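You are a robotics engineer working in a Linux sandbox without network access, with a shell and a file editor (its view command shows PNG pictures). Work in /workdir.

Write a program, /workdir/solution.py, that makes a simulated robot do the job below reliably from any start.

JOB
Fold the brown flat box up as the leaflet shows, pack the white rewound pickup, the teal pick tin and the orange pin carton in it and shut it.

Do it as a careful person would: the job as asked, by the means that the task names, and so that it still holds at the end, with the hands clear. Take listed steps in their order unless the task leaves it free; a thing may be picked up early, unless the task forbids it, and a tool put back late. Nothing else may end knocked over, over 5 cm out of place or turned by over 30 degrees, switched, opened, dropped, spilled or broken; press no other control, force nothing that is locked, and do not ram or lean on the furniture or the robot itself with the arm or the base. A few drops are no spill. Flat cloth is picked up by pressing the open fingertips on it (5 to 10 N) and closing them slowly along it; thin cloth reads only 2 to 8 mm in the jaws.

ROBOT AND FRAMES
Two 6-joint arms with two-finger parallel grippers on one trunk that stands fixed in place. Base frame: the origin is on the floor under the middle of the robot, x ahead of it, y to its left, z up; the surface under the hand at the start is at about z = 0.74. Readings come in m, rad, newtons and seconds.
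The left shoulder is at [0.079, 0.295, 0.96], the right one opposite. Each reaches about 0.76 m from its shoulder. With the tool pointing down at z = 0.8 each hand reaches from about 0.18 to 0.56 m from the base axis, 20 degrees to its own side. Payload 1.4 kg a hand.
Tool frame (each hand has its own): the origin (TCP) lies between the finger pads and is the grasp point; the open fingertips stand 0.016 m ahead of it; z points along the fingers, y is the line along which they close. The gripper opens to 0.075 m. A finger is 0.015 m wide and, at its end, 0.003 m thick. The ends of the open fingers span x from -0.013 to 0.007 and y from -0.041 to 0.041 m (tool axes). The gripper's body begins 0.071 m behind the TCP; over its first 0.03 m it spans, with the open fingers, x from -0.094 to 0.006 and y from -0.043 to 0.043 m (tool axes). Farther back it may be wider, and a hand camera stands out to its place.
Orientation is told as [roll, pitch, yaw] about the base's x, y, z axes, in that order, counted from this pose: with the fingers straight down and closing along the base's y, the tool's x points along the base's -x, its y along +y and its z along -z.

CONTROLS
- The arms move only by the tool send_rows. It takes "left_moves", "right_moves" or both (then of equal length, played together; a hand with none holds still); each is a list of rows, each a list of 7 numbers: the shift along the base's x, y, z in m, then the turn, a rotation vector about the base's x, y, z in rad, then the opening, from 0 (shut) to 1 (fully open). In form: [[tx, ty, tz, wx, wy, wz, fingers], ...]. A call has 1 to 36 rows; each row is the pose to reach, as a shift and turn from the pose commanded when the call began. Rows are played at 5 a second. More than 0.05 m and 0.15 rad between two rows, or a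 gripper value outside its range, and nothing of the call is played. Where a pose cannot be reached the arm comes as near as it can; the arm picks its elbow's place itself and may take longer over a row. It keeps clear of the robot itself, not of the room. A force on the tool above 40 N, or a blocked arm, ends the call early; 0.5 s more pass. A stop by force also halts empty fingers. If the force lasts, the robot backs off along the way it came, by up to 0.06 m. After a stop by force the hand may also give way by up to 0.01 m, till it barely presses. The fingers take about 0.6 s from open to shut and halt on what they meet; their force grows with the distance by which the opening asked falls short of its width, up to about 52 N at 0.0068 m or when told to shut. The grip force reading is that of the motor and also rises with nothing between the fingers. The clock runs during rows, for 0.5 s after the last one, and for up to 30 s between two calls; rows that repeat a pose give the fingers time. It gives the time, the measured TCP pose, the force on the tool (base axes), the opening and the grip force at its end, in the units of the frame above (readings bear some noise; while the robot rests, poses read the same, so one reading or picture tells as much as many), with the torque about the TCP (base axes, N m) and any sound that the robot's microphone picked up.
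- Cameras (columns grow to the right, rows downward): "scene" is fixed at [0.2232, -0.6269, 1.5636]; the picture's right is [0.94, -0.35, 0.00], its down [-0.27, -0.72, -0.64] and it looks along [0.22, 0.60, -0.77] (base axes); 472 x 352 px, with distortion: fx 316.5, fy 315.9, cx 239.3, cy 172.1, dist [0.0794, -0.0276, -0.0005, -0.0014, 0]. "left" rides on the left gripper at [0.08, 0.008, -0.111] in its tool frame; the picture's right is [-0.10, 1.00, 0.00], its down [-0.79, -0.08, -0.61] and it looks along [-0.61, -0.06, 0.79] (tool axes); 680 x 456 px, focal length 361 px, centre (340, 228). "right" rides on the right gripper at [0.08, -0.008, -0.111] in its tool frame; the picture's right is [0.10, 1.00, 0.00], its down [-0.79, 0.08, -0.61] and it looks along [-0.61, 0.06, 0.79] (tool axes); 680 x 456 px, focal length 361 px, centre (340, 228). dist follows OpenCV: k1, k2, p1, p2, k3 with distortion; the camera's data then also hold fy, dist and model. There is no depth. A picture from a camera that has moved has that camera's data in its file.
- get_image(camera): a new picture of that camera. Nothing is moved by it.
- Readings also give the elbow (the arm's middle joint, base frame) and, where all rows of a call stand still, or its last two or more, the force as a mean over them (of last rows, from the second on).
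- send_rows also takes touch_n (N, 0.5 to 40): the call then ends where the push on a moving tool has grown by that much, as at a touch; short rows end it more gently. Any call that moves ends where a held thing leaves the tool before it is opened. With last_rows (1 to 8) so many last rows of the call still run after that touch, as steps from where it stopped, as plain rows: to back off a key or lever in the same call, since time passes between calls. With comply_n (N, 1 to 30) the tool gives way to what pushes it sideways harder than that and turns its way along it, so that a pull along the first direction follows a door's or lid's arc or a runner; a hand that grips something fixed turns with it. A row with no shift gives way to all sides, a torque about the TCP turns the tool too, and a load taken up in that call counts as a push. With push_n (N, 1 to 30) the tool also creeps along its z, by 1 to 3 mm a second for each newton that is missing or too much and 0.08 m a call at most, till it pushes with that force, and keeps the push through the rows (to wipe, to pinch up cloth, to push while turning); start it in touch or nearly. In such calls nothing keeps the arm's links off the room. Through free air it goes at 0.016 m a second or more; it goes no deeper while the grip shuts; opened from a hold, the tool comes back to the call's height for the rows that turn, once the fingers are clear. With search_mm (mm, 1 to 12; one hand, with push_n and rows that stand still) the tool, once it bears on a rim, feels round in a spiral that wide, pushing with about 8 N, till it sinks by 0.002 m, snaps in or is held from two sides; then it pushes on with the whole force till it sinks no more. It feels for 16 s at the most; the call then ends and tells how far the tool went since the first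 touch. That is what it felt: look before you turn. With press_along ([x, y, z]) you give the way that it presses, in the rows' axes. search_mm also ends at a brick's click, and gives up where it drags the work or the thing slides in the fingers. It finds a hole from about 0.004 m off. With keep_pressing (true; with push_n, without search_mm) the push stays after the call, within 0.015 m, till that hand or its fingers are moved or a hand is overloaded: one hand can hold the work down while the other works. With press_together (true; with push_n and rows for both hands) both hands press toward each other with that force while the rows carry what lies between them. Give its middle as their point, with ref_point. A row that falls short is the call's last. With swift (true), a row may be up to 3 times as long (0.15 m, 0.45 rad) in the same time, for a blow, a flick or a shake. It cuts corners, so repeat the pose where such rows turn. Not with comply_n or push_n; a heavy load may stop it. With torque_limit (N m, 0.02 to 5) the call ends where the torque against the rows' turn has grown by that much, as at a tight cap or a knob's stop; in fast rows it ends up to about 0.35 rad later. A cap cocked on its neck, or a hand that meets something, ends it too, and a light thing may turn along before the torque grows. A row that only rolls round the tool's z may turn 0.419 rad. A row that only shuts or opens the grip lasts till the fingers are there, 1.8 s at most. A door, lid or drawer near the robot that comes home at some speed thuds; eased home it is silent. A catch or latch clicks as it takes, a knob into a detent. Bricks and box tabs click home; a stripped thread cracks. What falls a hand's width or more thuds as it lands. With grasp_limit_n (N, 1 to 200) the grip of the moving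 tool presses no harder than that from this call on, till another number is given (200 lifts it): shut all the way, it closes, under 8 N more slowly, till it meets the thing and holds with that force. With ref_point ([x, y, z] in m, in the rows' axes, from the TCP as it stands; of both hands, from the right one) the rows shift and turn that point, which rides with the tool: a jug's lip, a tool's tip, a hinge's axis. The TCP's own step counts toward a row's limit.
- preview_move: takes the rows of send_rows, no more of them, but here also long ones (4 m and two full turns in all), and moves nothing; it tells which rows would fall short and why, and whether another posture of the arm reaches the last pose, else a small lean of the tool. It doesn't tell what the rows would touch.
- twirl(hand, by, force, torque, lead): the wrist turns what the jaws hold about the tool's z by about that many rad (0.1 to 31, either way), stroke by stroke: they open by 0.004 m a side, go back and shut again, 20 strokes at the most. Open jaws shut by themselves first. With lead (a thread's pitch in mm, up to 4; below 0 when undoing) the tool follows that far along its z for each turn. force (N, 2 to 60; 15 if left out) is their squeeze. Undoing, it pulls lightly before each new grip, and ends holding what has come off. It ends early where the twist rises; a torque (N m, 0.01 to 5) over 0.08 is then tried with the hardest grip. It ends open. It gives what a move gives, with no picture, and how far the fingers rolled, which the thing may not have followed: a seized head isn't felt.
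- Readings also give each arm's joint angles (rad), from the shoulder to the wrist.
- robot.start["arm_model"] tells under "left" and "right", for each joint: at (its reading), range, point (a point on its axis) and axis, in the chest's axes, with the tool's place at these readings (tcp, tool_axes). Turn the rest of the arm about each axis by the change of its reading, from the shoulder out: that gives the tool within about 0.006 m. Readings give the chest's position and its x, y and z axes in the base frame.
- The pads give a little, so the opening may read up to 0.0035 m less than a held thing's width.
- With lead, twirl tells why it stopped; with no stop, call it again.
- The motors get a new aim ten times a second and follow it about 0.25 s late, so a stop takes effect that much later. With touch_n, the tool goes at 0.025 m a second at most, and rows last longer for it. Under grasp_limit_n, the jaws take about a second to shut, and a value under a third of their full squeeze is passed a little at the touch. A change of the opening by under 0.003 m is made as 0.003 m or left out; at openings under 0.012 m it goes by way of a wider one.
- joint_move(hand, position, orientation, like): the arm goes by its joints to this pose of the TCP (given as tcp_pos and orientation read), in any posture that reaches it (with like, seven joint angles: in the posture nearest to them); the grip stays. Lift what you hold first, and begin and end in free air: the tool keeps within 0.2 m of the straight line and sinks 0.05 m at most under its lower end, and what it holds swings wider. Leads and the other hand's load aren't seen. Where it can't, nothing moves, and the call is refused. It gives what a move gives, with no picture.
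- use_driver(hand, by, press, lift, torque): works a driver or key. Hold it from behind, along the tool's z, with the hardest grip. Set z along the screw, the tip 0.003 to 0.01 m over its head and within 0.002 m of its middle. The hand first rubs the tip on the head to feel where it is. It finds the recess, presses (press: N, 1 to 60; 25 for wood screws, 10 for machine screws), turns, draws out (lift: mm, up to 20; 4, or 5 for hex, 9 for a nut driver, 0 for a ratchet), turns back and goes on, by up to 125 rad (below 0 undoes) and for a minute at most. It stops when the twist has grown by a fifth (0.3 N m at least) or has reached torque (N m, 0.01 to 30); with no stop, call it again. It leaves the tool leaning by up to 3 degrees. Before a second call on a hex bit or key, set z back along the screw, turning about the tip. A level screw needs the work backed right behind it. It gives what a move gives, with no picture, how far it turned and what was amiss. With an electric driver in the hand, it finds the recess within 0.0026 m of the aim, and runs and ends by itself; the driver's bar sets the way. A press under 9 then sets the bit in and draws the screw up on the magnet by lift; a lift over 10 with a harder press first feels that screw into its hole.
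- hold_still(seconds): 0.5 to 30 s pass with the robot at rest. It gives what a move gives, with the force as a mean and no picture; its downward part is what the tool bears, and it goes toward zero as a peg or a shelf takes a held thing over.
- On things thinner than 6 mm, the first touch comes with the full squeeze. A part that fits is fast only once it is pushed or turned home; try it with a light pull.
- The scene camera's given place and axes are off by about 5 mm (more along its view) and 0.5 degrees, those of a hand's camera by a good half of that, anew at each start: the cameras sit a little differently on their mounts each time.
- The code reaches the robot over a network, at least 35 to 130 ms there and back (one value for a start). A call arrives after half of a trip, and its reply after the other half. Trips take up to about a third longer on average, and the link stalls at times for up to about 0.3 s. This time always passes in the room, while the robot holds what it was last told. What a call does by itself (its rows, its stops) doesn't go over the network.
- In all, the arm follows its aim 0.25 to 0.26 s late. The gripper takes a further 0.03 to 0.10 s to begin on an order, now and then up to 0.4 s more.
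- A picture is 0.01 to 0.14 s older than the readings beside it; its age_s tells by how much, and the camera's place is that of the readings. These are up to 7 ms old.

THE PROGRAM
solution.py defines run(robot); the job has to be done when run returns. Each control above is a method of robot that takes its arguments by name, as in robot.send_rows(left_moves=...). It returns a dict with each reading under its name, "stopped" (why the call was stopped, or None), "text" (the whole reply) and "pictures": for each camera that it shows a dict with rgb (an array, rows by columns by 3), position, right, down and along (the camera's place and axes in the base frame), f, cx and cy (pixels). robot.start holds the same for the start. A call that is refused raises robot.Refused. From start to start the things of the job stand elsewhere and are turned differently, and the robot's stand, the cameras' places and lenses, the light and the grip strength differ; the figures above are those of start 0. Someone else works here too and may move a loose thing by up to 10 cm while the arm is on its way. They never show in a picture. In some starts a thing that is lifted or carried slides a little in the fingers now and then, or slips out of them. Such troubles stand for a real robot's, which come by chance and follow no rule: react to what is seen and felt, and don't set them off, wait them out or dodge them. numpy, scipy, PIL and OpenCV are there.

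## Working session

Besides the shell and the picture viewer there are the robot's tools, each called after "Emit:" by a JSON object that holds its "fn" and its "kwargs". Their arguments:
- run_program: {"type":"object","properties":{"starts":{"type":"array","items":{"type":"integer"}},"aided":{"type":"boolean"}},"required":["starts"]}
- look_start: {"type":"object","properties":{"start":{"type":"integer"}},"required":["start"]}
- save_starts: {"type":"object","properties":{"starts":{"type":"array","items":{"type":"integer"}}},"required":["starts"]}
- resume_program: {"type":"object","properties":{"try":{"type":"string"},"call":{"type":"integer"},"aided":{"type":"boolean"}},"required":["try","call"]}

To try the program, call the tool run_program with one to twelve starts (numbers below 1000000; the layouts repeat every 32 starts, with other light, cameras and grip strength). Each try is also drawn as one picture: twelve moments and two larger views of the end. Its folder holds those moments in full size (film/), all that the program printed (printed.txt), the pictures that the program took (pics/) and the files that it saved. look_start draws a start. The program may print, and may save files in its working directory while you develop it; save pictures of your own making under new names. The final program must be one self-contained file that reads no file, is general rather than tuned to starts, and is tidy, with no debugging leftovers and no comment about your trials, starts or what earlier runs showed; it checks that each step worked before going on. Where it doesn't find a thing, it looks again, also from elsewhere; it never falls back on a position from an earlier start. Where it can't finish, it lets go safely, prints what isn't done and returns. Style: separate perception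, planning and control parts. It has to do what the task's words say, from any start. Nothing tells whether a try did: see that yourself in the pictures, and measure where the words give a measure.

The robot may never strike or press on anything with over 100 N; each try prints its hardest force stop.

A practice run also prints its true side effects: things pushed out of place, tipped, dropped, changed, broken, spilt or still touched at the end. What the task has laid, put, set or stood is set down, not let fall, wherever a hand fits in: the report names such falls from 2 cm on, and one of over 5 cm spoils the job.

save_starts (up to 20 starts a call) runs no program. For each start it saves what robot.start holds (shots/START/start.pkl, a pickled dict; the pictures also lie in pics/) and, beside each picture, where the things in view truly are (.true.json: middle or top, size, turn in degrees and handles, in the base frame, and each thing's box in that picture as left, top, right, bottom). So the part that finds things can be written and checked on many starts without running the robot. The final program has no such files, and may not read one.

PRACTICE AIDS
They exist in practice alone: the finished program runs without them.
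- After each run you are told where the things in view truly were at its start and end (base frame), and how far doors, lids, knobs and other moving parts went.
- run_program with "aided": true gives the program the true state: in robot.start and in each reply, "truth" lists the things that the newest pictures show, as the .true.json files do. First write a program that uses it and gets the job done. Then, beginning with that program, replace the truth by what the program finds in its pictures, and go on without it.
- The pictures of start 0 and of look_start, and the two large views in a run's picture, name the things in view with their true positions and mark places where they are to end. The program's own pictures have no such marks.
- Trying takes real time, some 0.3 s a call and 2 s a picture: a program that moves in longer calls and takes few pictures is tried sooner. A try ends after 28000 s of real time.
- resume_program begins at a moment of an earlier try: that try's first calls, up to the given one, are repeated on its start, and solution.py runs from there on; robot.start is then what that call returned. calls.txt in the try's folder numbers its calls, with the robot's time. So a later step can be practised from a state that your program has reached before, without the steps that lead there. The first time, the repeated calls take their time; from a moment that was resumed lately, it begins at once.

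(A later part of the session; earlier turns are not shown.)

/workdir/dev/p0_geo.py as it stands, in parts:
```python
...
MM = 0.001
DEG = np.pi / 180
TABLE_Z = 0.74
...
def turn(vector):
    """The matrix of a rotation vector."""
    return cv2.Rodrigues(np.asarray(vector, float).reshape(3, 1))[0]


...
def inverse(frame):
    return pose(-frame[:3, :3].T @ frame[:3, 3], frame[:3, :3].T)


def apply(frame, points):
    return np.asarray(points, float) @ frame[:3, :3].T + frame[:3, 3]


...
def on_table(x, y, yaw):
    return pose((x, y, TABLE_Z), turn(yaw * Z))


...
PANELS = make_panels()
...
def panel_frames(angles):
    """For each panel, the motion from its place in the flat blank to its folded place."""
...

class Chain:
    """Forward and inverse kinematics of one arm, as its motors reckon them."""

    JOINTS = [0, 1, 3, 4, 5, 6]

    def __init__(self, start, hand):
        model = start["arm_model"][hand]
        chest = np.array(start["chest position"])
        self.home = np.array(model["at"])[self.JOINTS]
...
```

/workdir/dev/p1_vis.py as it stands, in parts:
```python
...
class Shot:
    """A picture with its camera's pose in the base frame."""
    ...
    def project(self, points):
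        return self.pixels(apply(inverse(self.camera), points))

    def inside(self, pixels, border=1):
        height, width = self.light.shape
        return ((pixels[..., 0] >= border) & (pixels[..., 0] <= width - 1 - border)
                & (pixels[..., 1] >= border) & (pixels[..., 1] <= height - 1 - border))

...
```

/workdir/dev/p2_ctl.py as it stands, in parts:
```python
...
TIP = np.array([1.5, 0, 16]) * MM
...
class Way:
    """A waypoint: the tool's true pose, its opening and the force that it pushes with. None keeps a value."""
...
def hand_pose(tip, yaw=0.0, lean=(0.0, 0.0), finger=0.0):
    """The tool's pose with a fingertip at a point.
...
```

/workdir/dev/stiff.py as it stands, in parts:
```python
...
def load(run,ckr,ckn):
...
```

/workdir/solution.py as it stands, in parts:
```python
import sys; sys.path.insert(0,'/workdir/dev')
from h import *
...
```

```bash
cd /workdir; cat dev/p1_vis.py
```

```text
from p0_geo import *  # DEV
# ============================================================================
# Perception
# ============================================================================


class Shot:
    """A picture with its camera's pose in the base frame."""

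    def __init__(self, picture, hand=None, joints=None):
        self.hand, self.joints = hand, joints
        axes = np.array([picture["right"], picture["down"], picture["along"]], float).T
        self.told = pose(picture["position"], Rotation.from_matrix(axes).as_matrix())
        self.camera = self.told
        self.focal = np.array([picture["f"], picture.get("fy", picture["f"])])
        self.centre = np.array([picture["cx"], picture["cy"]]) - 0.5
        self.distortion = picture.get("dist")
        self.rgb = cv2.GaussianBlur(np.asarray(picture["rgb"], np.float32), (0, 0), 0.7)
        self.light = self.rgb.mean(-1)
        logs = np.log(self.rgb + 4)
        self.warmth = logs[..., 0] - logs[..., 2]
        self.green = logs[..., 1] - (logs[..., 0] + logs[..., 2]) / 2

    def pixels(self, points):
        """Pixels of points given in the camera's frame."""
        flat = points[..., :2] / np.maximum(points[..., 2:], 0.01)
        if self.distortion is not None:
            k1, k2, p1, p2, k3 = self.distortion
            a, b = np.clip(flat[..., 0], -1.1, 1.1), np.clip(flat[..., 1], -1.1, 1.1)
            r2 = a * a + b * b
            gain = 1 + k1 * r2 + k2 * r2 ** 2 + k3 * r2 ** 3
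            flat = np.stack([a * gain + 2 * p1 * a * b + p2 * (r2 + 2 * a * a),
                             b * gain + p1 * (r2 + 2 * b * b) + 2 * p2 * a * b], -1)
        return flat * self.focal + self.centre

    def project(self, points):
        return self.pixels(apply(inverse(self.camera), points))

    def inside(self, pixels, border=1):
        height, width = self.light.shape
        return ((pixels[..., 0] >= border) & (pixels[..., 0] <= width - 1 - border)
                & (pixels[..., 1] >= border) & (pixels[..., 1] <= height - 1 - border))

    def card_evidence(self):
        """+1 where the picture shows card, -1 where it shows something else, 0 where the robot may hide it."""
        card = (self.warmth > 0.3) & (self.warmth < 0.95) & (self.green > 0.0) & (self.green < 0.25)
        return np.where(self.light < 55, 0.0, np.where(card, 1.0, -1.0)).astype(np.float32)


def sample(image, pixels):
    return map_coordinates(image, [pixels[..., 1], pixels[..., 0]], order=1, cval=0.0)


def blank_template(cell, size):
    """The flat blank as +1 with a rim of -1, seen from above."""
    mask = np.zeros((size, size), np.uint8)
    for panel in PANELS.values():
        cv2.fillPoly(mask, [np.round((panel.outline / cell + size // 2) * 16).astype(np.int32)], 1, shift=4)
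    width = 2 * int(round(0.016 / cell)) + 1
    kernel = cv2.getStructuringElement(cv2.MORPH_ELLIPSE, (width, width))
    rim = cv2.dilate(mask, kernel) - mask
    core = cv2.erode(mask, kernel)
    return mask - 0.6 * core.astype(np.float32) - rim


def search_blank(shots, centre, reach, yaws, cell=0.004):
    """The flat blank's pose by a template search on the table's plane, and the share of it that agrees."""
    size = 2 * int(0.28 / cell) + 1
    steps = np.arange(-int(reach / cell) - size // 2, int(reach / cell) + size // 2 + 1) * cell
    xs, ys = np.meshgrid(centre[0] + steps, centre[1] + steps)
    ground = np.stack([xs, ys, np.full_like(xs, TABLE_Z + CARD)], -1)
    evidence = sum(sample(shot.card_evidence(), shot.project(ground)) for shot in shots)
    evidence = np.clip(evidence, -1, 1).astype(np.float32)
    template = blank_template(cell, size).astype(np.float32)
    best = (-np.inf, None)
    for yaw in yaws:
        warp = cv2.getRotationMatrix2D((size // 2, size // 2), -yaw / DEG, 1.0)
        scores = cv2.matchTemplate(evidence, cv2.warpAffine(template, warp, (size, size)), cv2.TM_CCORR)
        row, column = np.unravel_index(scores.argmax(), scores.shape)
        if scores[row, column] > best[0]:
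            place = row + size // 2, column + size // 2
            best = (scores[row, column], on_table(xs[place], ys[place], yaw))
    return best[1], best[0] / np.abs(template).sum()


def rim_points(step=4 * MM):
    """Points along every panel's rim: the panel, the point and the outward direction."""
    names, points, normals = [], [], []
    loops = [(name, panel.outline, 1) for name, panel in PANELS.items()] + [("floor", slot, -1) for slot in SLOTS]
    for name, loop, way in loops:
        ends = np.roll(loop, -1, 0)
        way *= np.sign(np.sum(loop[:, 0] * ends[:, 1] - loop[:, 1] * ends[:, 0]))
        for a, b in zip(loop, ends):
            length = np.linalg.norm(b - a)
            count = int((length - 4 * MM) / step)
            along = (b - a) / length
            for distance in 2 * MM + (np.arange(count) + 0.5) / max(count, 1) * (length - 4 * MM):
                names.append(name)
                points.append([*(a + distance * along), CARD / 2])
                normals.append([way * along[1], -way * along[0], 0])
    return np.array(names), np.array(points), np.array(normals)


RIM_NAMES, RIM_POINTS, RIM_NORMALS = rim_points()


def fold_points(frames, names, points):
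    result = np.empty_like(points)
    for name in set(names):
        chosen = names == name
        result[chosen] = apply(frames[name], points[chosen])
    return result


def draw_box(shot, view, frames):
    """The box's silhouette, where view is the box's pose in the camera's frame."""
    mask = np.zeros(shot.light.shape, np.uint8)

    def corners(name, loop, height):
        points = apply(view @ frames[name], np.c_[loop, np.full(len(loop), height)])
        return np.round(np.clip(shot.pixels(points), -4000, 4000) * 16).astype(np.int32)

    for name, panel in PANELS.items():
        low, high = corners(name, panel.outline, 0.0), corners(name, panel.outline, CARD)
        for face in (low, high):
            cv2.fillPoly(mask, [face], 1, shift=4)
        for i in range(len(low)):
            cv2.fillConvexPoly(mask, np.array([low[i - 1], low[i], high[i], high[i - 1]]), 1, shift=4)
        if name == "floor":
            for slot in SLOTS:
                cv2.fillPoly(mask, [corners(name, slot, CARD)], 0, shift=4)
    return mask


class Matches:
    """Where a picture shows the card's border near the silhouette of the box as believed."""

    def __init__(self, shot, view, angles, span, skip=()):
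        frames = panel_frames(angles)

        def pixels(points):
            return shot.pixels(apply(view, fold_points(frames, RIM_NAMES, points)))

        middle = pixels(RIM_POINTS)
        along = unit(pixels(RIM_POINTS + 1e-4 * np.cross(Z, RIM_NORMALS)) - middle + 1e-9)
        normal = np.c_[along[:, 1], -along[:, 0]]
        normal *= np.sign(np.sum(normal * (pixels(RIM_POINTS + 1e-4 * RIM_NORMALS) - middle), 1))[:, None]
        face = np.sign(np.sum(normal * (pixels(RIM_POINTS + 1e-4 * Z) - middle), 1))
        points = RIM_POINTS + face[:, None] * Z * CARD / 2
        here = pixels(points)
        steps = np.arange(-span - 3, span + 3.01, 0.5)
        lines = here[:, None] + normal[:, None] * steps[:, None]
        depth = apply(view, fold_points(frames, RIM_NAMES, points))[:, 2]
        free = sample(draw_box(shot, view, frames).astype(np.float32), here + 2.5 * normal) < 0.1
        usable = free & shot.inside(lines).all(1) & (depth > 0.04) & ~np.isin(RIM_NAMES, skip)

        warmth, light = sample(shot.warmth, lines), sample(shot.light, lines)
        drop = warmth[:, :-6] - warmth[:, 6:]
        lit = np.minimum(light[:, :-6], light[:, 6:]) > 42
        weight = np.exp(-0.5 * (steps[3:-3] / (1.2 * span)) ** 2)
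        index = np.clip((drop * lit * weight).argmax(1), 1, drop.shape[1] - 2)
        rows = np.arange(len(index))
        found = usable & lit[rows, index] & (drop[rows, index] > 0.15) & (warmth[rows, index] < 1.1)
        tint = sample(shot.rgb[..., 0] - shot.rgb[..., 2], lines)
        window = np.clip(index[:, None] + 3 + np.arange(-4, 5), 0, len(steps) - 1)
        fall = np.maximum(-np.diff(np.take_along_axis(tint, window, 1), axis=1), 0) ** 2 + 1e-9
        offset = steps[index + 3] + (fall @ (np.arange(-3.5, 4) * 0.5)) / fall.sum(1)

        self.shot = shot
        self.expected = RIM_NAMES[usable & (light[:, len(steps) // 2] > 42)]
        self.names, self.points, self.normal = RIM_NAMES[found], points[found], normal[found]
        self.target = (here + normal * offset[:, None])[found]

    def errors(self, view, angles):
        points = fold_points(panel_frames(angles), self.names, self.points)
        return np.sum((self.shot.pixels(apply(view, points)) - self.target) * self.normal, 1)


def nudged(frame, change):
    """A frame turned and shifted in its own axes."""
    return frame @ pose(change[3:6], turn(change[:3]))


class BoxFit:
    """The box's pose and fold angles, fitted to its silhouette in one picture.

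    spread holds the uncertainty of the turn and the shift in the box's axes; loose maps the folds that
    may have moved to their uncertainty.
    """

    def __init__(self, shot, box, angles, spread, loose=None, spans=(14, 9, 6, 4, 3), skip=()):
        loose = loose or {}
        scale = np.r_[spread, list(loose.values())]
        view = inverse(shot.camera) @ box

        def state(x):
            change = x * scale
            bent = {name: angles.get(name, 0.0) + step for name, step in zip(loose, change[6:])}
            return nudged(view, change), {**angles, **bent}

        x = np.zeros(len(scale))
        for span in spans:
            matches = Matches(shot, *state(x), span, skip)
            soft = span / 6

            def residuals(x):
                errors = matches.errors(*state(x)) / soft
                return np.r_[np.sign(errors) * np.sqrt(np.log1p(errors ** 2)) * 0.7, x]

            solution = least_squares(residuals, x, max_nfev=15)
            x = solution.x
        self.shot = shot
        self.view, self.angles = state(x)
        self.box = shot.camera @ self.view
        self.information = (solution.jac.T @ solution.jac / np.outer(scale, scale))[:6, :6]
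        self.agreeing = matches.names[np.abs(matches.errors(self.view, self.angles)) < 1.2]
        self.expected = matches.expected
        self.count = len(self.agreeing)
        self.share = self.count / max(len(self.expected), 1)
```

```bash
cd /workdir; ls runs; ls runs/026_start23 runs/026_start23/pics; cat runs/026_start23/printed.txt; ls tmp | head -50; python3 -c "
import json;d=json.load(open('shots/23/pics/000_scene.true.json')) if __import__('os').path.exists('shots/23/pics/000_scene.true.json') else None;print(json.dumps(d)[:5000])"
```

```text
002_start1
004_start0
005_start0
006_start0
007_start23
008_start23
009_start23
010_start23
011_start23
012_start23
013_start23
014_start23
015_start23
016_start23
017_start23
018_start23
019_start23
020_start23
021_start23
022_start23
023_start23
024_start23
025_start23
026_start23
runs/026_start23:
calls.txt
ck_sides.pkl
film
film.png
log.pkl
pics
printed.txt
solution.py

runs/026_start23/pics:
029_left.json
029_left.png
046_right.json
046_right.png
066_right.json
066_right.png
[23] push:  box[388, -20, 741] -92 t0 |l tip[-135.1, -2.0, -1.5] P[15.4, 0.5, -4.8] w0
[24] 40: LS=42 box[388, -20, 741] -92 t0 |l tip[-125.5, -1.9, 26.6] P[13.8, 0.3, -6.2] w0
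[25] rest: LS=17 box[388, -20, 741] -92 t0 |l tip[-150.4, 0.6, 8.2] P[1.4, -0.0, -1.6] w0
[26] hook: LS=75 box[388, -20, 741] -92 t0 |l tip[-107.9, -0.2, 35.4] P[3.8, -0.0, 0.5] w0
[27] 130: LS=126 box[388, -20, 741] -92 t0 |l tip[-76.2, -0.3, 30.3] P[2.8, 0.1, -2.7] w0
[28] a140: LS=135 lfe=-1 lbe=-1 box[388, -20, 741] -92 t0 |l tip[-71.5, -0.4, 25.8] P[3.6, 0.2, -4.8] w0
[29] a150: LS=140 lfe=-11 lbe=-11 box[388, -20, 741] -92 t0 |l tip[-68.7, -1.1, 22.0] P[4.5, 0.2, -8.3] w0
[30] held: LS=143 lfe=-20 lbe=-20 box[388, -20, 741] -92 t0 |l tip[-67.8, -1.2, 21.2] P[4.0, 0.2, -7.2] w0
[31] done: LS=83 lfe=-7 lbe=-7 box[388, -20, 741] -92 t0 |l tip[-117.3, -0.3, 70.1] P[-0.1, -0.2, 2.0] w0
[36] push: LS=83 lfe=-7 lbe=-7 box[388, -19, 741] -92 t0 |r tip[134.3, -0.2, -0.6] P[-16.0, 0.3, -8.0] w0
[37] 40: LS=83 RS=39 lfe=-7 lbe=-7 box[388, -19, 741] -92 t0 |r tip[125.9, -0.3, 26.1] P[-14.0, -0.0, -5.1] w0
[38] rest: LS=83 RS=15 lfe=-7 lbe=-7 box[388, -19, 741] -92 t0 |r tip[151.3, 0.3, 7.1] P[-1.2, -0.0, -1.2] w0
[39] hook: LS=83 RS=74 lfe=-7 lbe=-7 box[388, -19, 741] -92 t0 |r tip[107.2, -0.2, 36.1] P[-4.1, 0.0, -0.1] w0
[40] 130: LS=83 RS=126 lfe=-7 lbe=-7 box[388, -19, 741] -92 t0 |r tip[75.4, -0.4, 29.7] P[-2.1, 0.2, -1.8] w0
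[41] a140: LS=83 RS=136 lfe=-7 rfe=-2 lbe=-7 rbe=-2 box[388, -19, 741] -92 t0 |r tip[70.6, -0.7, 25.9] P[-3.7, 0.5, -5.8] w0
[42] a150: LS=83 RS=141 lfe=-7 rfe=-12 lbe=-7 rbe=-12 box[388, -19, 741] -92 t0 |r tip[68.0, -1.3, 22.6] P[-4.8, 0.4, -10.3] w0
[43] held: LS=83 RS=145 lfe=-7 rfe=-26 lbe=-7 rbe=-26 box[388, -19, 741] -92 t0 |r tip[66.7, -0.9, 20.9] P[-3.7, 0.3, -6.8] w0
[44] done: LS=83 RS=84 lfe=-7 rfe=-10 lbe=-7 rbe=-10 box[388, -19, 741] -92 t0 |r tip[117.3, 0.1, 70.2] P[0.2, 0.0, 1.3] w0
CK sides call 45
[49] start: LS=83 RS=84 lfe=-7 lbe=-7 rbe=-10 box[388, -21, 741] -92 t0 |r tip[126.0, 82.4, 12.5] P[-0.9, 0.4, -1.2] w0
[50] right 1 40: LS=83 RS=84 lfe=-7 lbe=-7 rbe=38 box[388, -21, 741] -92 t0 |r tip[73.3, 86.4, 12.9] P[0.1, -0.5, 2.1] w0
GIVEUP the right arm can't reach [ 0.5 -0.1  0.8]
a.png
a0.png
a1.png
a2.png
a3.png
fits.pkl
fits2.pkl
l0.png
m_scene0.png
m_scene1.png
s0.png
{"time_s": 0.0, "things": [{"name": "brown flat box", "centre": [0.388, -0.02, 0.741], "size": [0.193, 0.113, 0.003], "yaw": -92.0, "tilt": 0, "foot_top_z": [0.74, 0.743], "box": [180, 184, 243, 247]}, {"name": "white rewound pickup", "centre": [0.276, 0.185, 0.749], "size": [0.072, 0.024, 0.018], "yaw": 19.0, "tilt": 0, "foot_top_z": [0.74, 0.757], "box": [215, 290, 250, 303]}, {"name": "brown flat box inside", "top": [0.39, -0.02, 0.743], "size": [0.166, 0.076], "yaw": -92.0}, {"name": "teal pick tin", "centre": [0.32, -0.238, 0.748], "size": [0.048, 0.048, 0.016], "yaw": 25.0, "tilt": 0, "foot_top_z": [0.74, 0.757], "box": [273, 152, 279, 160]}, {"name": "orange pin carton", "centre": [0.537, -0.254, 0.748], "size": [0.05, 0.034, 0.017], "yaw": -43.0, "tilt": 0, "foot_top_z": [0.74, 0.757], "box": [191, 122, 209, 140]}, {"name": "brown flat box left front ear", "centre": [0.311,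 0.1, 0.741], "handles": [[0.29, 0.092, 0.741]], "moves": "turns", "axis": [0.03, 1.0, 0.0], "pivot": [0.338, 0.1, 0.741], "now": -0.0, "shut_open": [90.0, 0.0], "box": [216, 247, 246, 267]}, {"name": "brown flat box inner wall", "centre": [0.261, -0.016, 0.741], "handles": [[0.247, -0.016, 0.741]], "moves": "turns", "axis": [0.03, 1.0, 0.0], "pivot": [0.282, -0.017, 0.741], "now": -0.0, "shut_open": [90.0, 0.0], "box": [246, 192, 287, 258]}, {"name": "brown flat box wall top", "centre": [0.285, -0.017, 0.741], "moves": "turns", "axis": [0.03, 1.0, 0.0], "pivot": [0.288, -0.017, 0.741], "now": -0.0, "shut_open": [90.0, 0.0], "box": [243, 191, 272, 253]}, {"name": "brown flat box front wall", "centre": [0.31, -0.018, 0.741], "moves": "turns", "axis": [0.03, 1.0, 0.0], "pivot": [0.331, -0.019, 0.741], "now": -0.0, "shut_open": [90.0, 0.0], "box": [225, 185, 270, 254]}, {"name": "brown flat box left side", "centre": [0.392, 0.098, 0.741], "moves": "turns", "axis": [1.0, -0.03, 0.0], "pivot": [0.391, 0.076, 0.741], "now": 0.0, "shut_open": [90.0, 0.0], "box": [173, 232, 224, 263]}, {"name": "brown flat box right front ear", "centre": [0.304, -0.136, 0.741], "handles": [[0.283, -0.131, 0.741]], "moves": "turns", "axis": [0.03, 1.0, 0.0], "pivot": [0.331, -0.137, 0.741], "now": -0.0, "shut_open": [90.0, 0.0], "box": [255, 177, 277, 191]}, {"name": "brown flat box right side", "centre": [0.384, -0.138, 0.741], "moves": "turns", "axis": [-1.0, 0.03, 0.0], "pivot": [0.385, -0.117, 0.741], "now": 0.0, "shut_open": [90.0, 0.0], "box": [215, 166, 230, 176]}, {"name": "brown flat box left back ear", "centre": [0.469, 0.095, 0.741], "handles": [[0.487, 0.086, 0.741]], "moves": "turns", "axis": [-0.03, -1.0, 0.0], "pivot": [0.445, 0.097, 0.741], "now": 0.0, "shut_open": [90.0, 0.0], "box":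 [156, 226, 180, 246]}, {"name": "brown flat box back wall", "centre": [0.466, -0.023, 0.741], "moves": "turns", "axis": [-0.03, -1.0, 0.0], "pivot": [0.445, -0.022, 0.741], "now": -0.0, "shut_open": [90.0, 0.0], "box": [163, 169, 207, 231]}, {"name": "brown flat box right back ear", "centre": [0.462, -0.14, 0.741], "handles": [[0.48, -0.137, 0.741]], "moves": "turns", "axis": [-0.03, -1.0, 0.0], "pivot": [0.438, -0.141, 0.741], "now": 0.0, "shut_open": [90.0, 0.0], "box": [198, 160, 218, 173]}, {"name": "small valve", "centre": [0.358, -0.379, 0.778], "size": [0.021, 0.021, 0.053], "yaw": -90.0, "tilt": 0, "foot_top_z": [0.752, 0.804]}]}
```

View /workdir/start0/pics/000_scene.png

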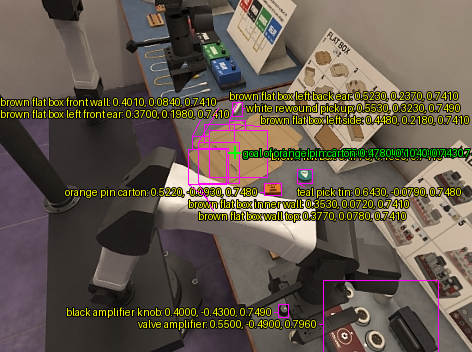

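```bash
cd /workdir; cat dev/mont.py; python3 dev/mont.py tmp/a.png 2 1 runs/026_start23/pics/046_right.png runs/026_start23/pics/066_right.png runs/026_start23/film/$(ls runs/026_start23/film | tail -1); ls runs/026_start23/film; cat runs/026_start23/calls.txt | tail -32
```

```text
import cv2,glob,numpy as np,sys
# usage: mont.py out cols scale files...
out,cols,sc=sys.argv[1],int(sys.argv[2]),float(sys.argv[3])
ims=[]
for f in sys.argv[4:]:
    im=cv2.imread(f)
    if 'left' in f.split('/')[-1] or 'right' in f.split('/')[-1]: im=im[::-1,::-1]
    im=cv2.resize(im,(int(680*sc),int(456*sc)),interpolation=cv2.INTER_AREA if sc<1 else cv2.INTER_CUBIC)
    cv2.putText(im,f.split('/')[-1][:-4],(3,14),0,0.5,(0,255,255),1); ims.append(im)
while len(ims)%cols: ims.append(ims[0]*0)
cv2.imwrite(out,np.vstack([np.hstack(ims[i:i+cols]) for i in range(0,len(ims),cols)]))
00_31s.png
01_38s.png
02_46s.png
03_52s.png
04_62s.png
05_68s.png
06_81s.png
07_87s.png
08_94s.png
09_100s.png
10_109s.png
11_109s.png
19 34.4 s send_rows
20 37.9 s send_rows
21 38.0 s get_image
22 40.0 s send_rows
23 42.0 s send_rows
24 45.9 s send_rows
25 48.4 s send_rows
26 52.3 s send_rows
27 54.7 s send_rows
28 55.7 s send_rows
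29 56.8 s send_rows
30 62.3 s hold_still
31 65.6 s send_rows
32 68.1 s send_rows
33 70.1 s send_rows
34 70.2 s get_image
35 72.1 s send_rows
36 74.3 s send_rows
37 78.1 s send_rows
38 80.6 s send_rows
39 84.5 s send_rows
40 86.8 s send_rows
41 87.8 s send_rows
42 88.8 s send_rows
43 94.4 s hold_still
44 97.7 s send_rows
45 100.1 s send_rows
46 101.1 s send_rows
47 102.8 s send_rows
48 105.2 s send_rows
49 105.3 s get_image
50 109.2 s send_rows
```

View /workdir/tmp/a.png

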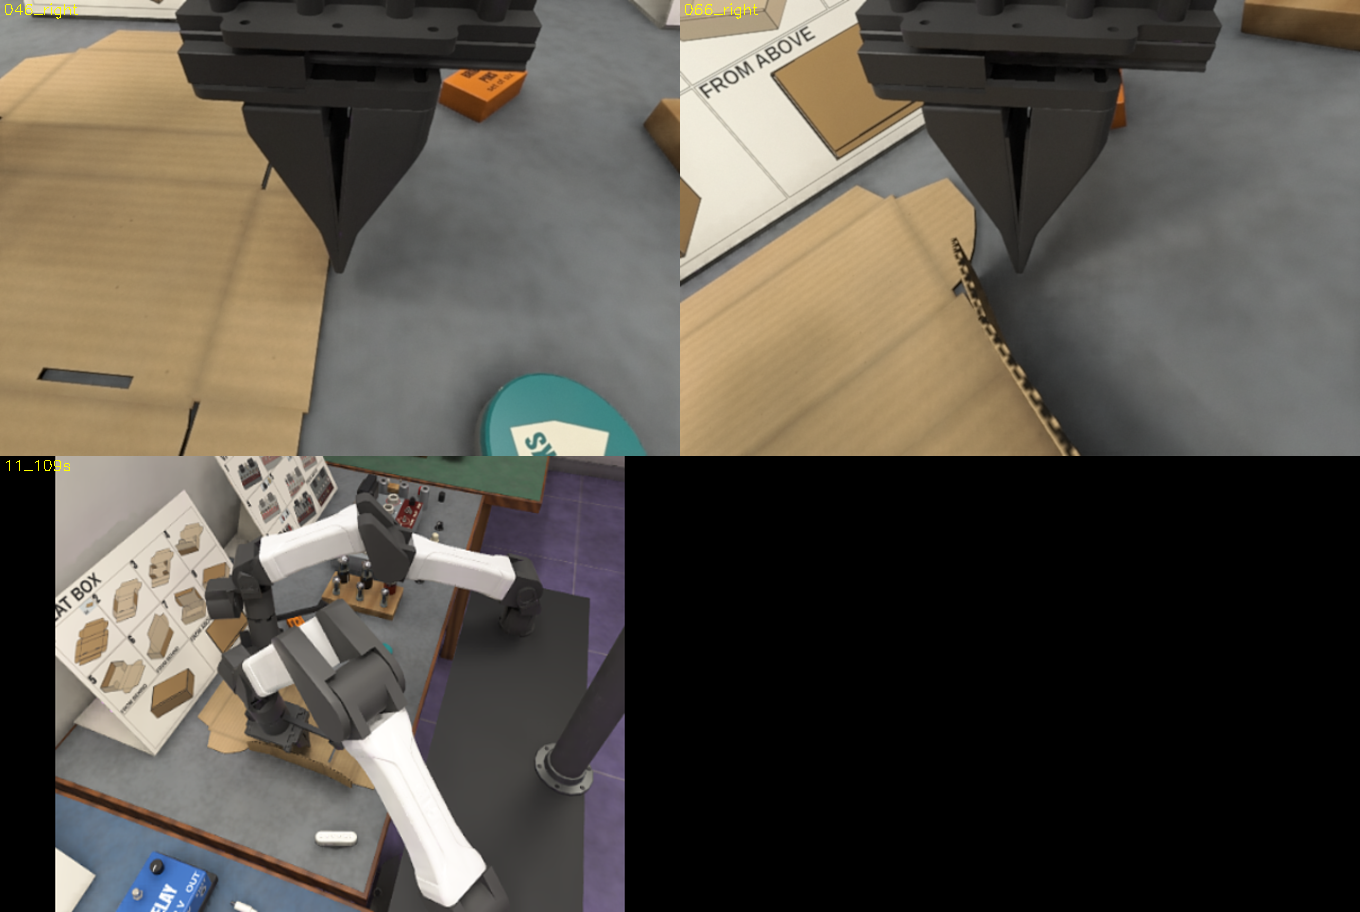

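```bash
cd /workdir; python3 - <<'E'
import json,glob,numpy as np
for k in range(32):
    T={}
    for f in glob.glob(f'shots/{k}/pics/*.true.json'):
        for t in json.load(open(f))['things']: T[t['name']]=t
    b=T['brown flat box']; c=np.array(b['centre'][:2])
    s=f"{k:2d} box {c[0]*1000:.0f},{c[1]*1000:.0f},{b['yaw']:.0f} |"
    for n in ('white rewound pickup','teal pick tin','orange pin carton'):
        s+=f" {n[0]}"+(f"{(T[n]['centre'][0]-c[0])*1000:.0f},{(T[n]['centre'][1]-c[1])*1000:.0f}" if n in T else '?')
    o=[(np.hypot(*(np.array(t['centre'][:2])-c)),n,t) for n,t in T.items() if 'centre' in t and not any(w in n for w in ('flat box','rewound','pick tin','pin carton'))]
    o.sort(key=lambda x:x[0])
    for d,n,t in o[:1]: s+=f" | {n[:11]} {(t['centre'][0]-c[0])*1000:.0f},{(t['centre'][1]-c[1])*1000:.0f}"
    print(s)
E
cat dev/base.py | head -70
```

```text
 0 box 477,103,-76 | w76,220 t166,-182 o45,-196 | rectifier v -19,-384
 1 box 384,104,84 | w95,197 t52,-221 o194,-261 | rectifier v 24,-435
 2 box 487,62,-58 | w6,206 t147,-145 o16,-266 | small valve -29,-341
 3 box 379,-7,-126 | w164,239 t211,-213 o8,-242 | small valve 91,-322
 4 box 339,144,-118 | w102,206 t139,-277 o36,-275 | rectifier v 19,-425
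 5 box 324,-26,-91 | w245,235 t69,-210 o240,-251 | small valve 96,-303
 6 box 363,-29,-103 | w160,274 t157,-211 o19,-207 | small valve 107,-300
 7 box 442,103,-105 | w40,209 t179,-234 o-84,-179 | small valve 16,-332
 8 box 242,138,-123 | w149,184 t94,-254 o-7,-245 | small valve 16,-367
 9 box 461,76,-106 | w116,191 t184,-211 o-96,-228 | rectifier v -3,-407
10 box 459,84,-68 | w-21,202 t30,-267 o-79,-251 | small valve 61,-363
11 box 444,48,-73 | w113,234 t186,-147 o-124,-168 | small valve 26,-327
12 box 321,40,-85 | w94,238 t172,-241 o-61,-223
13 box 441,122,-119 | w-55,221 t-48,-228 o45,-266 | power valve 29,-403
14 box 489,-52,83 | w-37,165 t37,-230 o-153,-291 | white power -62,328
15 box 444,70,-101 | w-49,235 t114,-209 o-51,-207 | rectifier v -36,-401
16 box 428,-38,-102 | w147,161 t-100,-244 o65,-230 | white power -1,314
17 box 389,-7,-70 | w-99,234 t96,-236 o23,-187 | small valve -31,-322
18 box 491,43,-120 | w110,189 t-80,-184 o35,-240 | small valve -33,-372
19 box 434,29,-86 | w-113,231 t22,-240 o127,-187 | small valve -26,-308
20 box 273,91,-68 | w153,268 t192,-145 o158,-236 | rectifier v 35,-372
21 box 474,59,-99 | w-16,172 t143,-278 o86,-212 | small valve -16,-388
22 box 447,-56,-118 | w130,187 t117,-245 o21,-263 | small valve 73,-373
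23 box 388,-20,-92 | w-112,205 t-68,-218 o149,-234 | small valve -30,-359
24 box 325,115,-85 | w31,195 t150,-240 o-47,-224 | small valve 107,-344
25 box 450,12,-71 | w31,223 t131,-148 o-37,-227 | small valve 20,-341
26 box 418,61,-105 | w146,284 t-86,-166 o43,-207 | small valve 52,-290
27 box 492,-89,-64 | w-68,267 t193,-164 o-104,-183 | small valve -34,-290
28 box 380,49,-79 | w232,165 t194,-232 o91,-209 | small valve 40,-378
29 box 437,55,-70 | w-52,204 t-41,-217 o79,-288 | small valve 33,-384
30 box 322,-11,-81 | w173,251 t152,-169 o-10,-196
31 box 385,-56,-60 | w-71,171 t103,-279 o13,-256 | small valve -27,-373
import numpy as np, pickle, os
from scipy.spatial.transform import Rotation as Rot
np.set_printoptions(precision=4,suppress=True,linewidth=200)
R0=np.diag([-1.,1,-1])
def rpy2R(o): return Rot.from_euler('xyz',o).as_matrix()@R0
def R2rpy(R): return Rot.from_matrix(R@R0).as_euler('xyz')
def rv(v): return Rot.from_rotvec(v).as_matrix()
def Rz(a): return rv([0,0,a])
def Ry(a): return rv([0,a,0])
def Rx(a): return rv([a,0,0])
def logR(R): return Rot.from_matrix(R).as_rotvec()
class Log:
    """wraps robot, keeps all replies"""
    def __init__(s,robot): s.r=robot; s.start=robot.start; s.Refused=robot.Refused; s.log=[('start',{},robot.start)]
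    def __getattr__(s,n):
        def f(**k):
            o=getattr(s.r,n)(**k); s.log.append((n,k,o)); return o
        return f
    def save(s): pickle.dump(s.log,open('log.pkl','wb'))

class Kin:
    def __init__(s,start,hand):
        m=start['arm_model'][hand]; k=[0,1,3,4,5,6]
        s.at=np.array(m['at'])[k]; s.rng=np.array(m['range'])[k]
        c=np.array(start['chest position'])
        s.pt=np.array(m['point'])[k]+c; ax=np.array(m['axis'])[k]; s.ax=ax/np.linalg.norm(ax,axis=1)[:,None]
        s.tcp=np.array(m['tcp'])+c; s.R=Rot.from_matrix(np.array(m['tool_axes']).T).as_matrix()
        s.K=np.array([[[0,-a[2],a[1]],[a[2],0,-a[0]],[-a[1],a[0],0]] for a in s.ax]); s.K2=s.K@s.K
    def fk(s,q,full=False):
        R=np.eye(3); t=np.zeros(3); P=[];A=[]
        for i in range(6):
            P.append(R@s.pt[i]+t); A.append(R@s.ax[i])
            d=q[i]-s.at[i]; Ri=np.eye(3)+np.sin(d)*s.K[i]+(1-np.cos(d))*s.K2[i]
            t=t+R@(s.pt[i]-Ri@s.pt[i]); R=R@Ri
        p=R@s.tcp+t
        if full: return p,R@s.R,np.array(P),np.array(A)
        return p,R@s.R
    def jac(s,q):
        p,R,P,A=s.fk(q,True); return np.vstack([np.cross(A,p-P).T,A.T])
    def ik(s,p,R,q0=None,it=40):
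        q=(s.at if q0 is None else np.array(q0)).copy()
        for _ in range(it):
            pp,RR,P,A=s.fk(q,True); e=np.r_[p-pp,0.2*logR(R@RR.T)]
            if np.abs(e).max()<1e-5: break
            J=np.vstack([np.cross(A,pp-P).T,0.2*A.T])
            dq=np.linalg.solve(J.T@J+1e-5*np.eye(6),J.T@e); m=np.abs(dq).max()
            q=np.clip(q+dq*min(1,0.4/m),s.rng[:,0],s.rng[:,1])
        return q,np.linalg.norm(e)
    def margin(s,q): return np.minimum(q-s.rng[:,0],s.rng[:,1]-q).min()
def q6(a): return np.array(a)[[0,1,3,4,5,6]]

def camR(p): 
    return Rot.from_matrix(np.array([p['right'],p['down'],p['along']],float).T).as_matrix()
def proj(p,X):
    c=(np.asarray(X,float)-p['position'])@camR(p); x=c[...,:2]/c[...,2:]
    if 'dist' in p:
        k1,k2,p1,p2,k3=p['dist']; r2=(x**2).sum(-1); a,b=x[...,0],x[...,1]; g=1+k1*r2+k2*r2**2+k3*r2**3
        x=np.stack([a*g+2*p1*a*b+p2*(r2+2*a*a),b*g+p1*(r2+2*b*b)+2*p2*a*b],-1)
    return x*[p['f'],p.get('fy',p['f'])]+[p['cx'],p['cy']]
def shots(L,cam):
    last=L[0][2]; out=[]
    for n,k,o in L:
        if 'left_tcp_pos' in o: last=o
        if cam in (o.get('pictures') or {}): out.append((o['pictures'][cam],last))
    return out
```

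```bash
cd /workdir; cat > dev/top.py <<'E'
import sys,pickle,json; sys.path.insert(0,'/workdir/dev')
from p1_vis import *
ims=[]
for k in map(int,sys.argv[2:]):
    st=pickle.load(open(f'/workdir/shots/{k}/start.pkl','rb')); c=.0025
    xs,ys=np.meshgrid(np.arange(.85,.05,-c),np.arange(.5,-.5,-c),indexing='ij'); g=np.stack([xs,ys,0*xs+.741],-1)
    out=np.zeros(xs.shape+(3,),np.float32)
    for cam in ('right','left','scene'):
        s=Shot(st['pictures'][cam]); p=s.project(g).astype(np.float32); im=cv2.remap(s.rgb,p[...,0],p[...,1],cv2.INTER_LINEAR)
        ok=s.inside(p)&(apply(inverse(s.camera),g)[...,2]>.02)
        if cam=='scene': ok&=(out.mean(-1)<55)
        else: ok&=im.mean(-1)>55
        out[ok]=im[ok]
    out=np.ascontiguousarray(out[...,::-1].astype(np.uint8))
    for x in (.2,.4,.6): cv2.line(out,(0,int((.85-x)/c)),(12,int((.85-x)/c)),(0,255,255),1)
    for y in (.3,0,-.3): cv2.line(out,(int((.5-y)/c),308),(int((.5-y)/c),320),(0,255,255),1)
    cv2.putText(out,str(k),(15,14),0,.5,(0,255,255),1); ims.append(out)
while len(ims)%3: ims.append(ims[0]*0)
cv2.imwrite(sys.argv[1],np.vstack([np.hstack(ims[i:i+3]) for i in range(0,len(ims),3)]))
E
python3 dev/top.py tmp/a.png 2 8 20 27 13 14 18 5 0
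```

```text
(no output)
```

View /workdir/tmp/a.png

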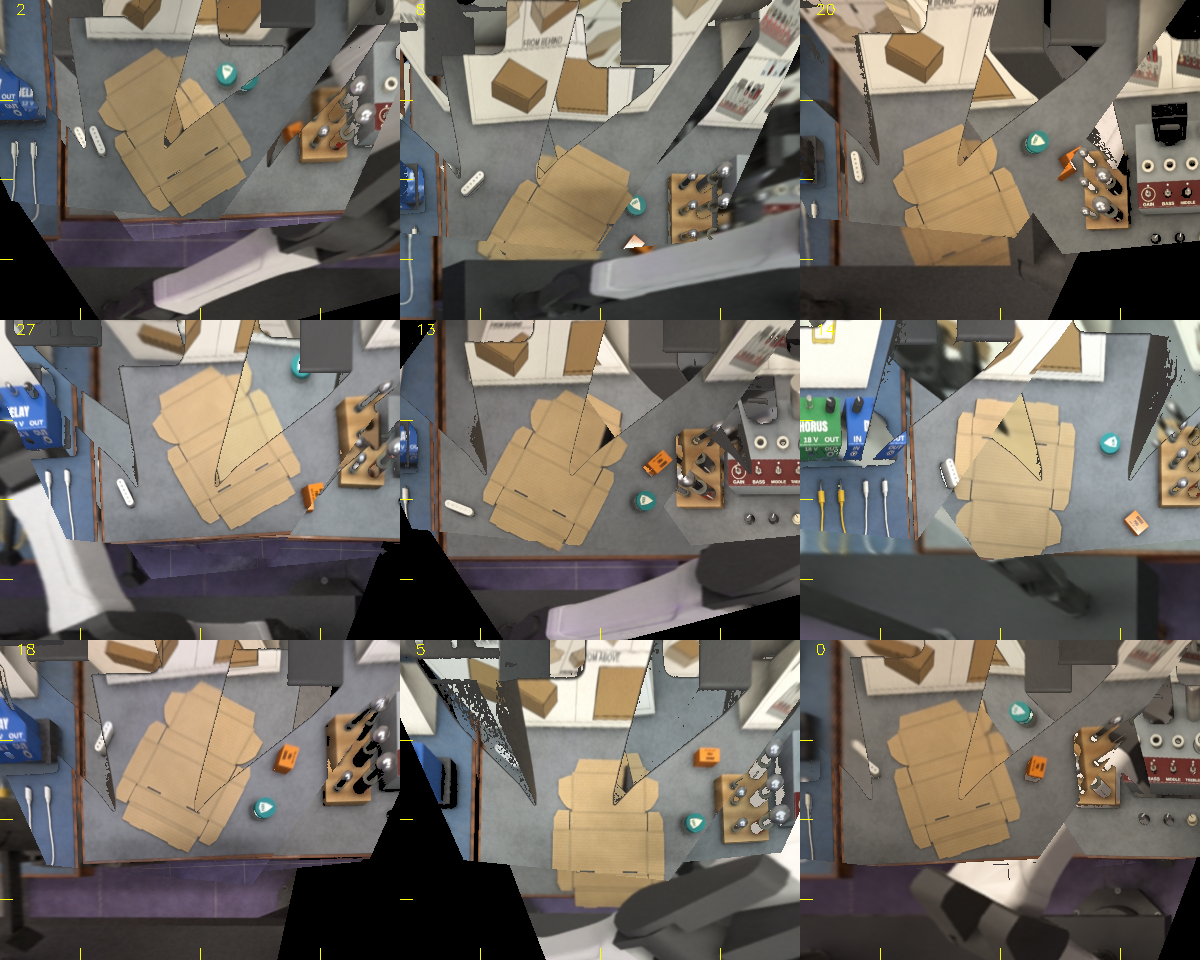

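```bash
cd /workdir; for k in 8 20 5 12 30 4; do cp shots/$k/pics/000_scene.png tmp/sc$k.png; done; python3 dev/mont.py tmp/a.png 3 0.7 tmp/sc8.png tmp/sc20.png tmp/sc5.png tmp/sc12.png tmp/sc30.png tmp/sc4.png
```

```text
(no output)
```

View /workdir/tmp/a.png

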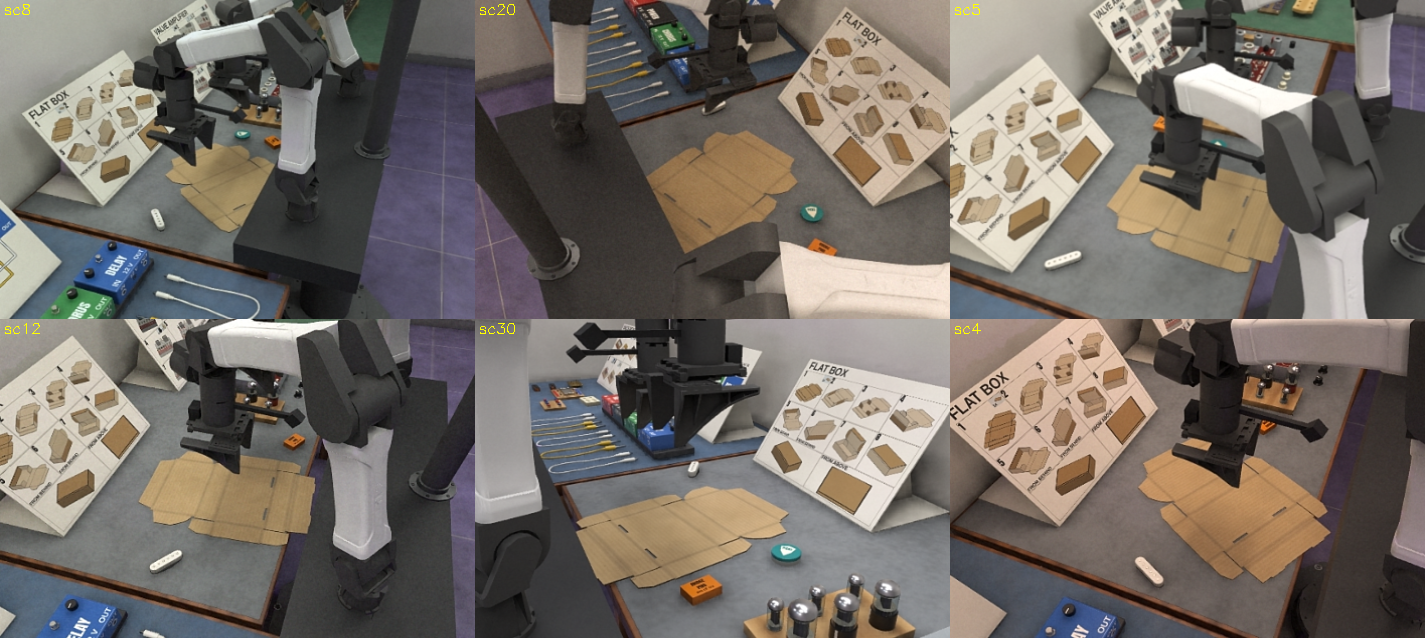

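```bash
cd /workdir; python3 - <<'E'
import re
s=open('dev/p0_geo.py').read()
s=s.replace('''class Chain:''','''def finger_edges(width=0.0):
    """Points along the long edges of both fingers, in the tool's frame."""
    z = np.arange(16.0, -50.0, -1.0)
    slanted = np.interp(z, [-50, -45, -35, -20, 0, 16], [-98, -75, -52, -36, -17, -4])
    thickness = np.interp(z, [-60, -30, -10, 0, 16], [27, 14, 7, 5, 2.5])
    return np.concatenate([np.c_[x, side * (y * MM + width / 2) / MM, z] * MM for side in (-1, 1)
                           for x in (slanted, 0 * z + 7) for y in (0 * z, thickness)])


def within(outline, points):
    """Which points lie inside a convex outline."""
    hull = cv2.convexHull(np.float32(outline / MM))[:, 0] * MM
    sides, offsets = np.roll(hull, -1, 0) - hull, points[:, None, :2] - hull
    return (sides[:, 0] * offsets[..., 1] - sides[:, 1] * offsets[..., 0] >= 0).all(1)


def outer_gap(name, frame, points):
    """The least distance of the points over a panel from its outer face."""
    local = apply(inverse(frame), points)
    over = within(PANELS[name].outline, local)
    return -local[over, 2].max() if over.any() else np.inf


class Chain:''')
open('dev/p0_geo.py','w').write(s)
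E
cat > dev/clear.py <<'E'
from p3_job import *
from scipy.spatial import cKDTree
def boxpts(lo,hi,st=.005):
    g=[np.linspace(a,b,max(2,int((b-a)/st)+1)) for a,b in zip(lo,hi)]; P=np.stack(np.meshgrid(*g,indexing='ij'),-1)
    m=np.ones(P.shape[:3],bool); m[1:-1,1:-1,1:-1]=False; return P[m]
a=np.arange(0,6.28,.2)
CYL=np.array([[-.044+.034*np.cos(t),.034*np.sin(t),z] for t in a for z in np.arange(-.26,-.10,.008)])
BODY=np.r_[boxpts((-.094,-.055,-.101),(.006,.055,-.071)),CYL,boxpts((-.02,-.015,-.15),(.08,.015,-.125))]
def hand_pts(hand,w):
    c=np.array([.08,.008*(1 if hand=='left' else -1),-.111]); R=turn(-.66*Y)
    cam=boxpts((-.021,-.021,-.023),(.021,.021,.003))@R.T+c
    return np.r_[finger_edges(w),boxpts((-.098,-w/2-.027,-.071),(.007,w/2+.027,-.05)),BODY,cam]
def panel_pts(name):
    o=PANELS[name].outline; lo,hi=o.min(0),o.max(0); g=np.stack(np.meshgrid(np.linspace(lo[0],hi[0],int((hi[0]-lo[0])/.003)+2),np.linspace(lo[1],hi[1],int((hi[1]-lo[1])/.003)+2)),-1).reshape(-1,2)
    c=o.mean(0); g=g[within(c+(o-c)*1.001,g)]; return np.c_[g,0*g[:,0]+.0015]
PP={n:panel_pts(n) for n in PANELS}
def clear(B,angles,ways,skip=()):
    """ways {hand:Way}; prints clearances mm"""
    P={h:apply(w.pose,hand_pts(h,w.width or 0)) for h,w in ways.items()}; out={}
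    T={h:cKDTree(p) for h,p in P.items()}
    if len(P)==2: out['hands']=T['left'].query(P['right'])[0].min()
    F=panel_frames({k:v*DEG for k,v in angles.items()})
    for h in P:
        d={n:T[h].query(apply(B@F[n],PP[n]))[0].min()-.0015 for n in PANELS if (h,n) not in skip}
        n=min(d,key=d.get); out[h[0]+':'+n]=d[n]
        out[h[0]+'z']=P[h][len(finger_edges()):,2].min()-TABLE_Z
    return {k:round(v*1000) for k,v in out.items()}
E
cat > dev/p3_job.py <<'E'
from p2_ctl import *  # DEV
# ============================================================================
# Planning: hand paths in the box's frame, in mm, degrees and newtons
# ============================================================================

SIDE_OF = {"left": -1, "right": 1}
OTHER = {"left": "right", "right": "left"}
SHUT_FINGERS = finger_edges()


def cos_sin(degrees):
    return np.cos(degrees * DEG), np.sin(degrees * DEG)


class Site:
    """The box's place, with an extra lean of the hand toward its shoulder for a longer reach."""

    def __init__(self, box, ease=(0.0, 0.0)):
        self.box, self.ease = box, np.array(ease, float)

    def way(self, tip, heading=0.0, lean=(0.0, 0.0), effort=(0.0, 0.0, 0.0), width=0.0, finger=0.0):
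        """A waypoint for a fingertip. At heading 0 the fingers' slanted edges face the lid."""
        hand = hand_pose(np.array(tip) * MM, (heading + 90) * DEG, (self.ease + lean) * DEG, finger * MM)
        return Way(self.box @ hand, width * MM, self.box[:3, :3] @ np.array(effort, float))

    def tip_of(self, arm, finger=0.0):
        return apply(inverse(self.box) @ arm.tool, TIP + finger * MM * Y) / MM

    def against(self, name, angles, spot, heading=0.0, lean=(0.0, 0.0), push=0.0, gap=0.0):
        """The shut fingers on a panel's outer face, with their tips over a spot of the flat blank."""
        frame = panel_frames({key: angle * DEG for key, angle in angles.items()})[name]
        tip, inward = apply(frame, np.array([*spot, 0.0]) * MM) / MM, frame[:3, 2]
        fingers = apply(self.way(tip, heading, lean).pose, SHUT_FINGERS)
        shift = min(outer_gap(name, self.box @ frame, fingers) / MM, 0.0) - gap
        return self.way(tip + shift * inward, heading, lean, push * inward)


class Flap:
    """A panel that lies flat, to be folded up and over by one hand's shut fingers."""

    def __init__(self, site, hinge, inward, depth, moment, heading=0.0):
        self.site, self.depth, self.moment, self.heading = site, depth, moment, heading
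        self.hinge, self.inward = np.array([*hinge, 1.5]), np.array([*inward, 0.0])

    def way(self, ahead, up, lean, effort=(0.0, 0.0)):
        return self.site.way(self.hinge + ahead * self.inward + up * Z, self.heading, -lean * self.inward[:2],
                             effort[0] * self.inward + effort[1] * Z)

    def on_edge(self, angle, lean, above_tip, press, share=1.0):
        """The free edge rests on the fingers' face, pressed toward the hinge so that it doesn't slip."""
        (c, s), (lean_c, lean_s) = cos_sin(angle), cos_sin(lean)
        half, lift = 2.5 + 0.16 * above_tip, share * self.moment / self.depth
        return self.way(-self.depth * c - 1.5 * s + above_tip * lean_s - half * lean_c,
                        self.depth * s - 1.5 * c - above_tip * lean_c - half * lean_s,
                        lean, (lift * s + press * c, lift * c - press * s))

    def on_face(self, angle, lean, share=1.0):
        """The fingertips push on the outer face."""
        c, s = cos_sin(angle)
        radius = self.depth - 9
        stand_off = 1.5 + 2.5 * abs(cos_sin(angle + lean - 90)[0])
        push = share * self.moment / radius
        return self.way(-radius * c - stand_off * s, radius * s - stand_off * c, lean, (push * s, push * c))


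def ear_way(site, hand, end, angle, push=0.0, gap=0.0):
    """The shut fingers on the outer face of a standing ear."""
    side = SIDE_OF[hand]
    heading = 0.0 if end == "back" else side * np.interp(angle, [0, 90, 140], [0, 0, 35])
    lean = (0, 0) if end == "back" else (0, -np.interp(angle, [0, 90], [0, 15]))
    return site.against(f"{hand} {end} ear", {f"{hand} side": 88, f"{hand} {end} ear": angle},
                        (side * 116, 90 if end == "back" else -91), heading, lean, push, gap)
E
cat > tmp/c1.py <<'E'
import sys; sys.path.insert(0,'/workdir/dev')
from clear import *
from h import *
B=on_table(.388,-.02,-92*DEG); S=Site(B)
hold=S.way((-55,0,2),0,(-18,0))
for end in ('back','front'):
  for a in range(-30,141,20):
    w=ear_way(S,'right',end,a); 
    print(end,a,(apply(inverse(B)@w.pose,TIP)*1000).round(1),clear(B,{'right side':88,'left side':88,f'right {end} ear':a},{'left':hold,'right':w},[('left','floor'),('right',f'right {end} ear')]))
E
python3 tmp/c1.py
```

```text
back -30 [127.7  78.1  19.9] {'hands': 102, 'l:left side': 8, 'lz': 56, 'r:right side': 28, 'rz': 86}
back -10 [112.   88.   20.5] {'hands': 87, 'l:left side': 8, 'lz': 56, 'r:back': 21, 'rz': 86}
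back 10 [99.7 91.  20.9] {'hands': 75, 'l:left side': 8, 'lz': 56, 'r:back': 18, 'rz': 87}
back 30 [87.2 90.  21.3] {'hands': 62, 'l:left side': 8, 'lz': 56, 'r:back': 18, 'rz': 87}
back 50 [75.  84.1 21.8] {'hands': 50, 'l:left side': 8, 'lz': 56, 'r:back': 19, 'rz': 88}
back 70 [65.4 73.8 22.1] {'hands': 41, 'l:left side': 8, 'lz': 56, 'r:back': 19, 'rz': 88}
back 90 [60.2 60.  22.3] {'hands': 36, 'l:left side': 8, 'lz': 56, 'r:back': 19, 'rz': 88}
back 110 [59.6 48.3 22.3] {'hands': 35, 'l:left side': 8, 'lz': 56, 'r:floor': 19, 'rz': 88}
back 130 [63.1 36.  22.2] {'hands': 38, 'l:left side': 8, 'lz': 56, 'r:floor': 19, 'rz': 88}
front -30 [124.7 -81.   20. ] {'hands': 99, 'l:left side': 8, 'lz': 56, 'r:right side': 17, 'rz': 86}
front -10 [112.3 -88.9  20.5] {'hands': 87, 'l:left side': 8, 'lz': 56, 'r:right side': 8, 'rz': 86}
front 10 [102.5 -92.5  20.8] {'hands': 78, 'l:left side': 8, 'lz': 56, 'r:right side': 10, 'rz': 87}
front 30 [ 93.3 -94.6  21.1] {'hands': 69, 'l:left side': 8, 'lz': 56, 'r:right side': 14, 'rz': 86}
front 50 [ 80.7 -92.5  21.6] {'hands': 59, 'l:left side': 8, 'lz': 56, 'r:right side': 17, 'rz': 86}
front 70 [ 67.7 -83.1  22. ] {'hands': 48, 'l:left side': 8, 'lz': 56, 'r:front': 18, 'rz': 86}
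front 90 [ 59.2 -68.9  22.3] {'hands': 41, 'l:left side': 8, 'lz': 56, 'r:front': 18, 'rz': 85}
front 110 [ 56.7 -53.1  22.4] {'hands': 17, 'l:left side': 8, 'lz': 56, 'r:front': 18, 'rz': 83}
front 130 [ 62.9 -34.8  22.2] {'hands': 5, 'l:left side': 8, 'lz': 56, 'r:floor': 18, 'rz': 81}
```

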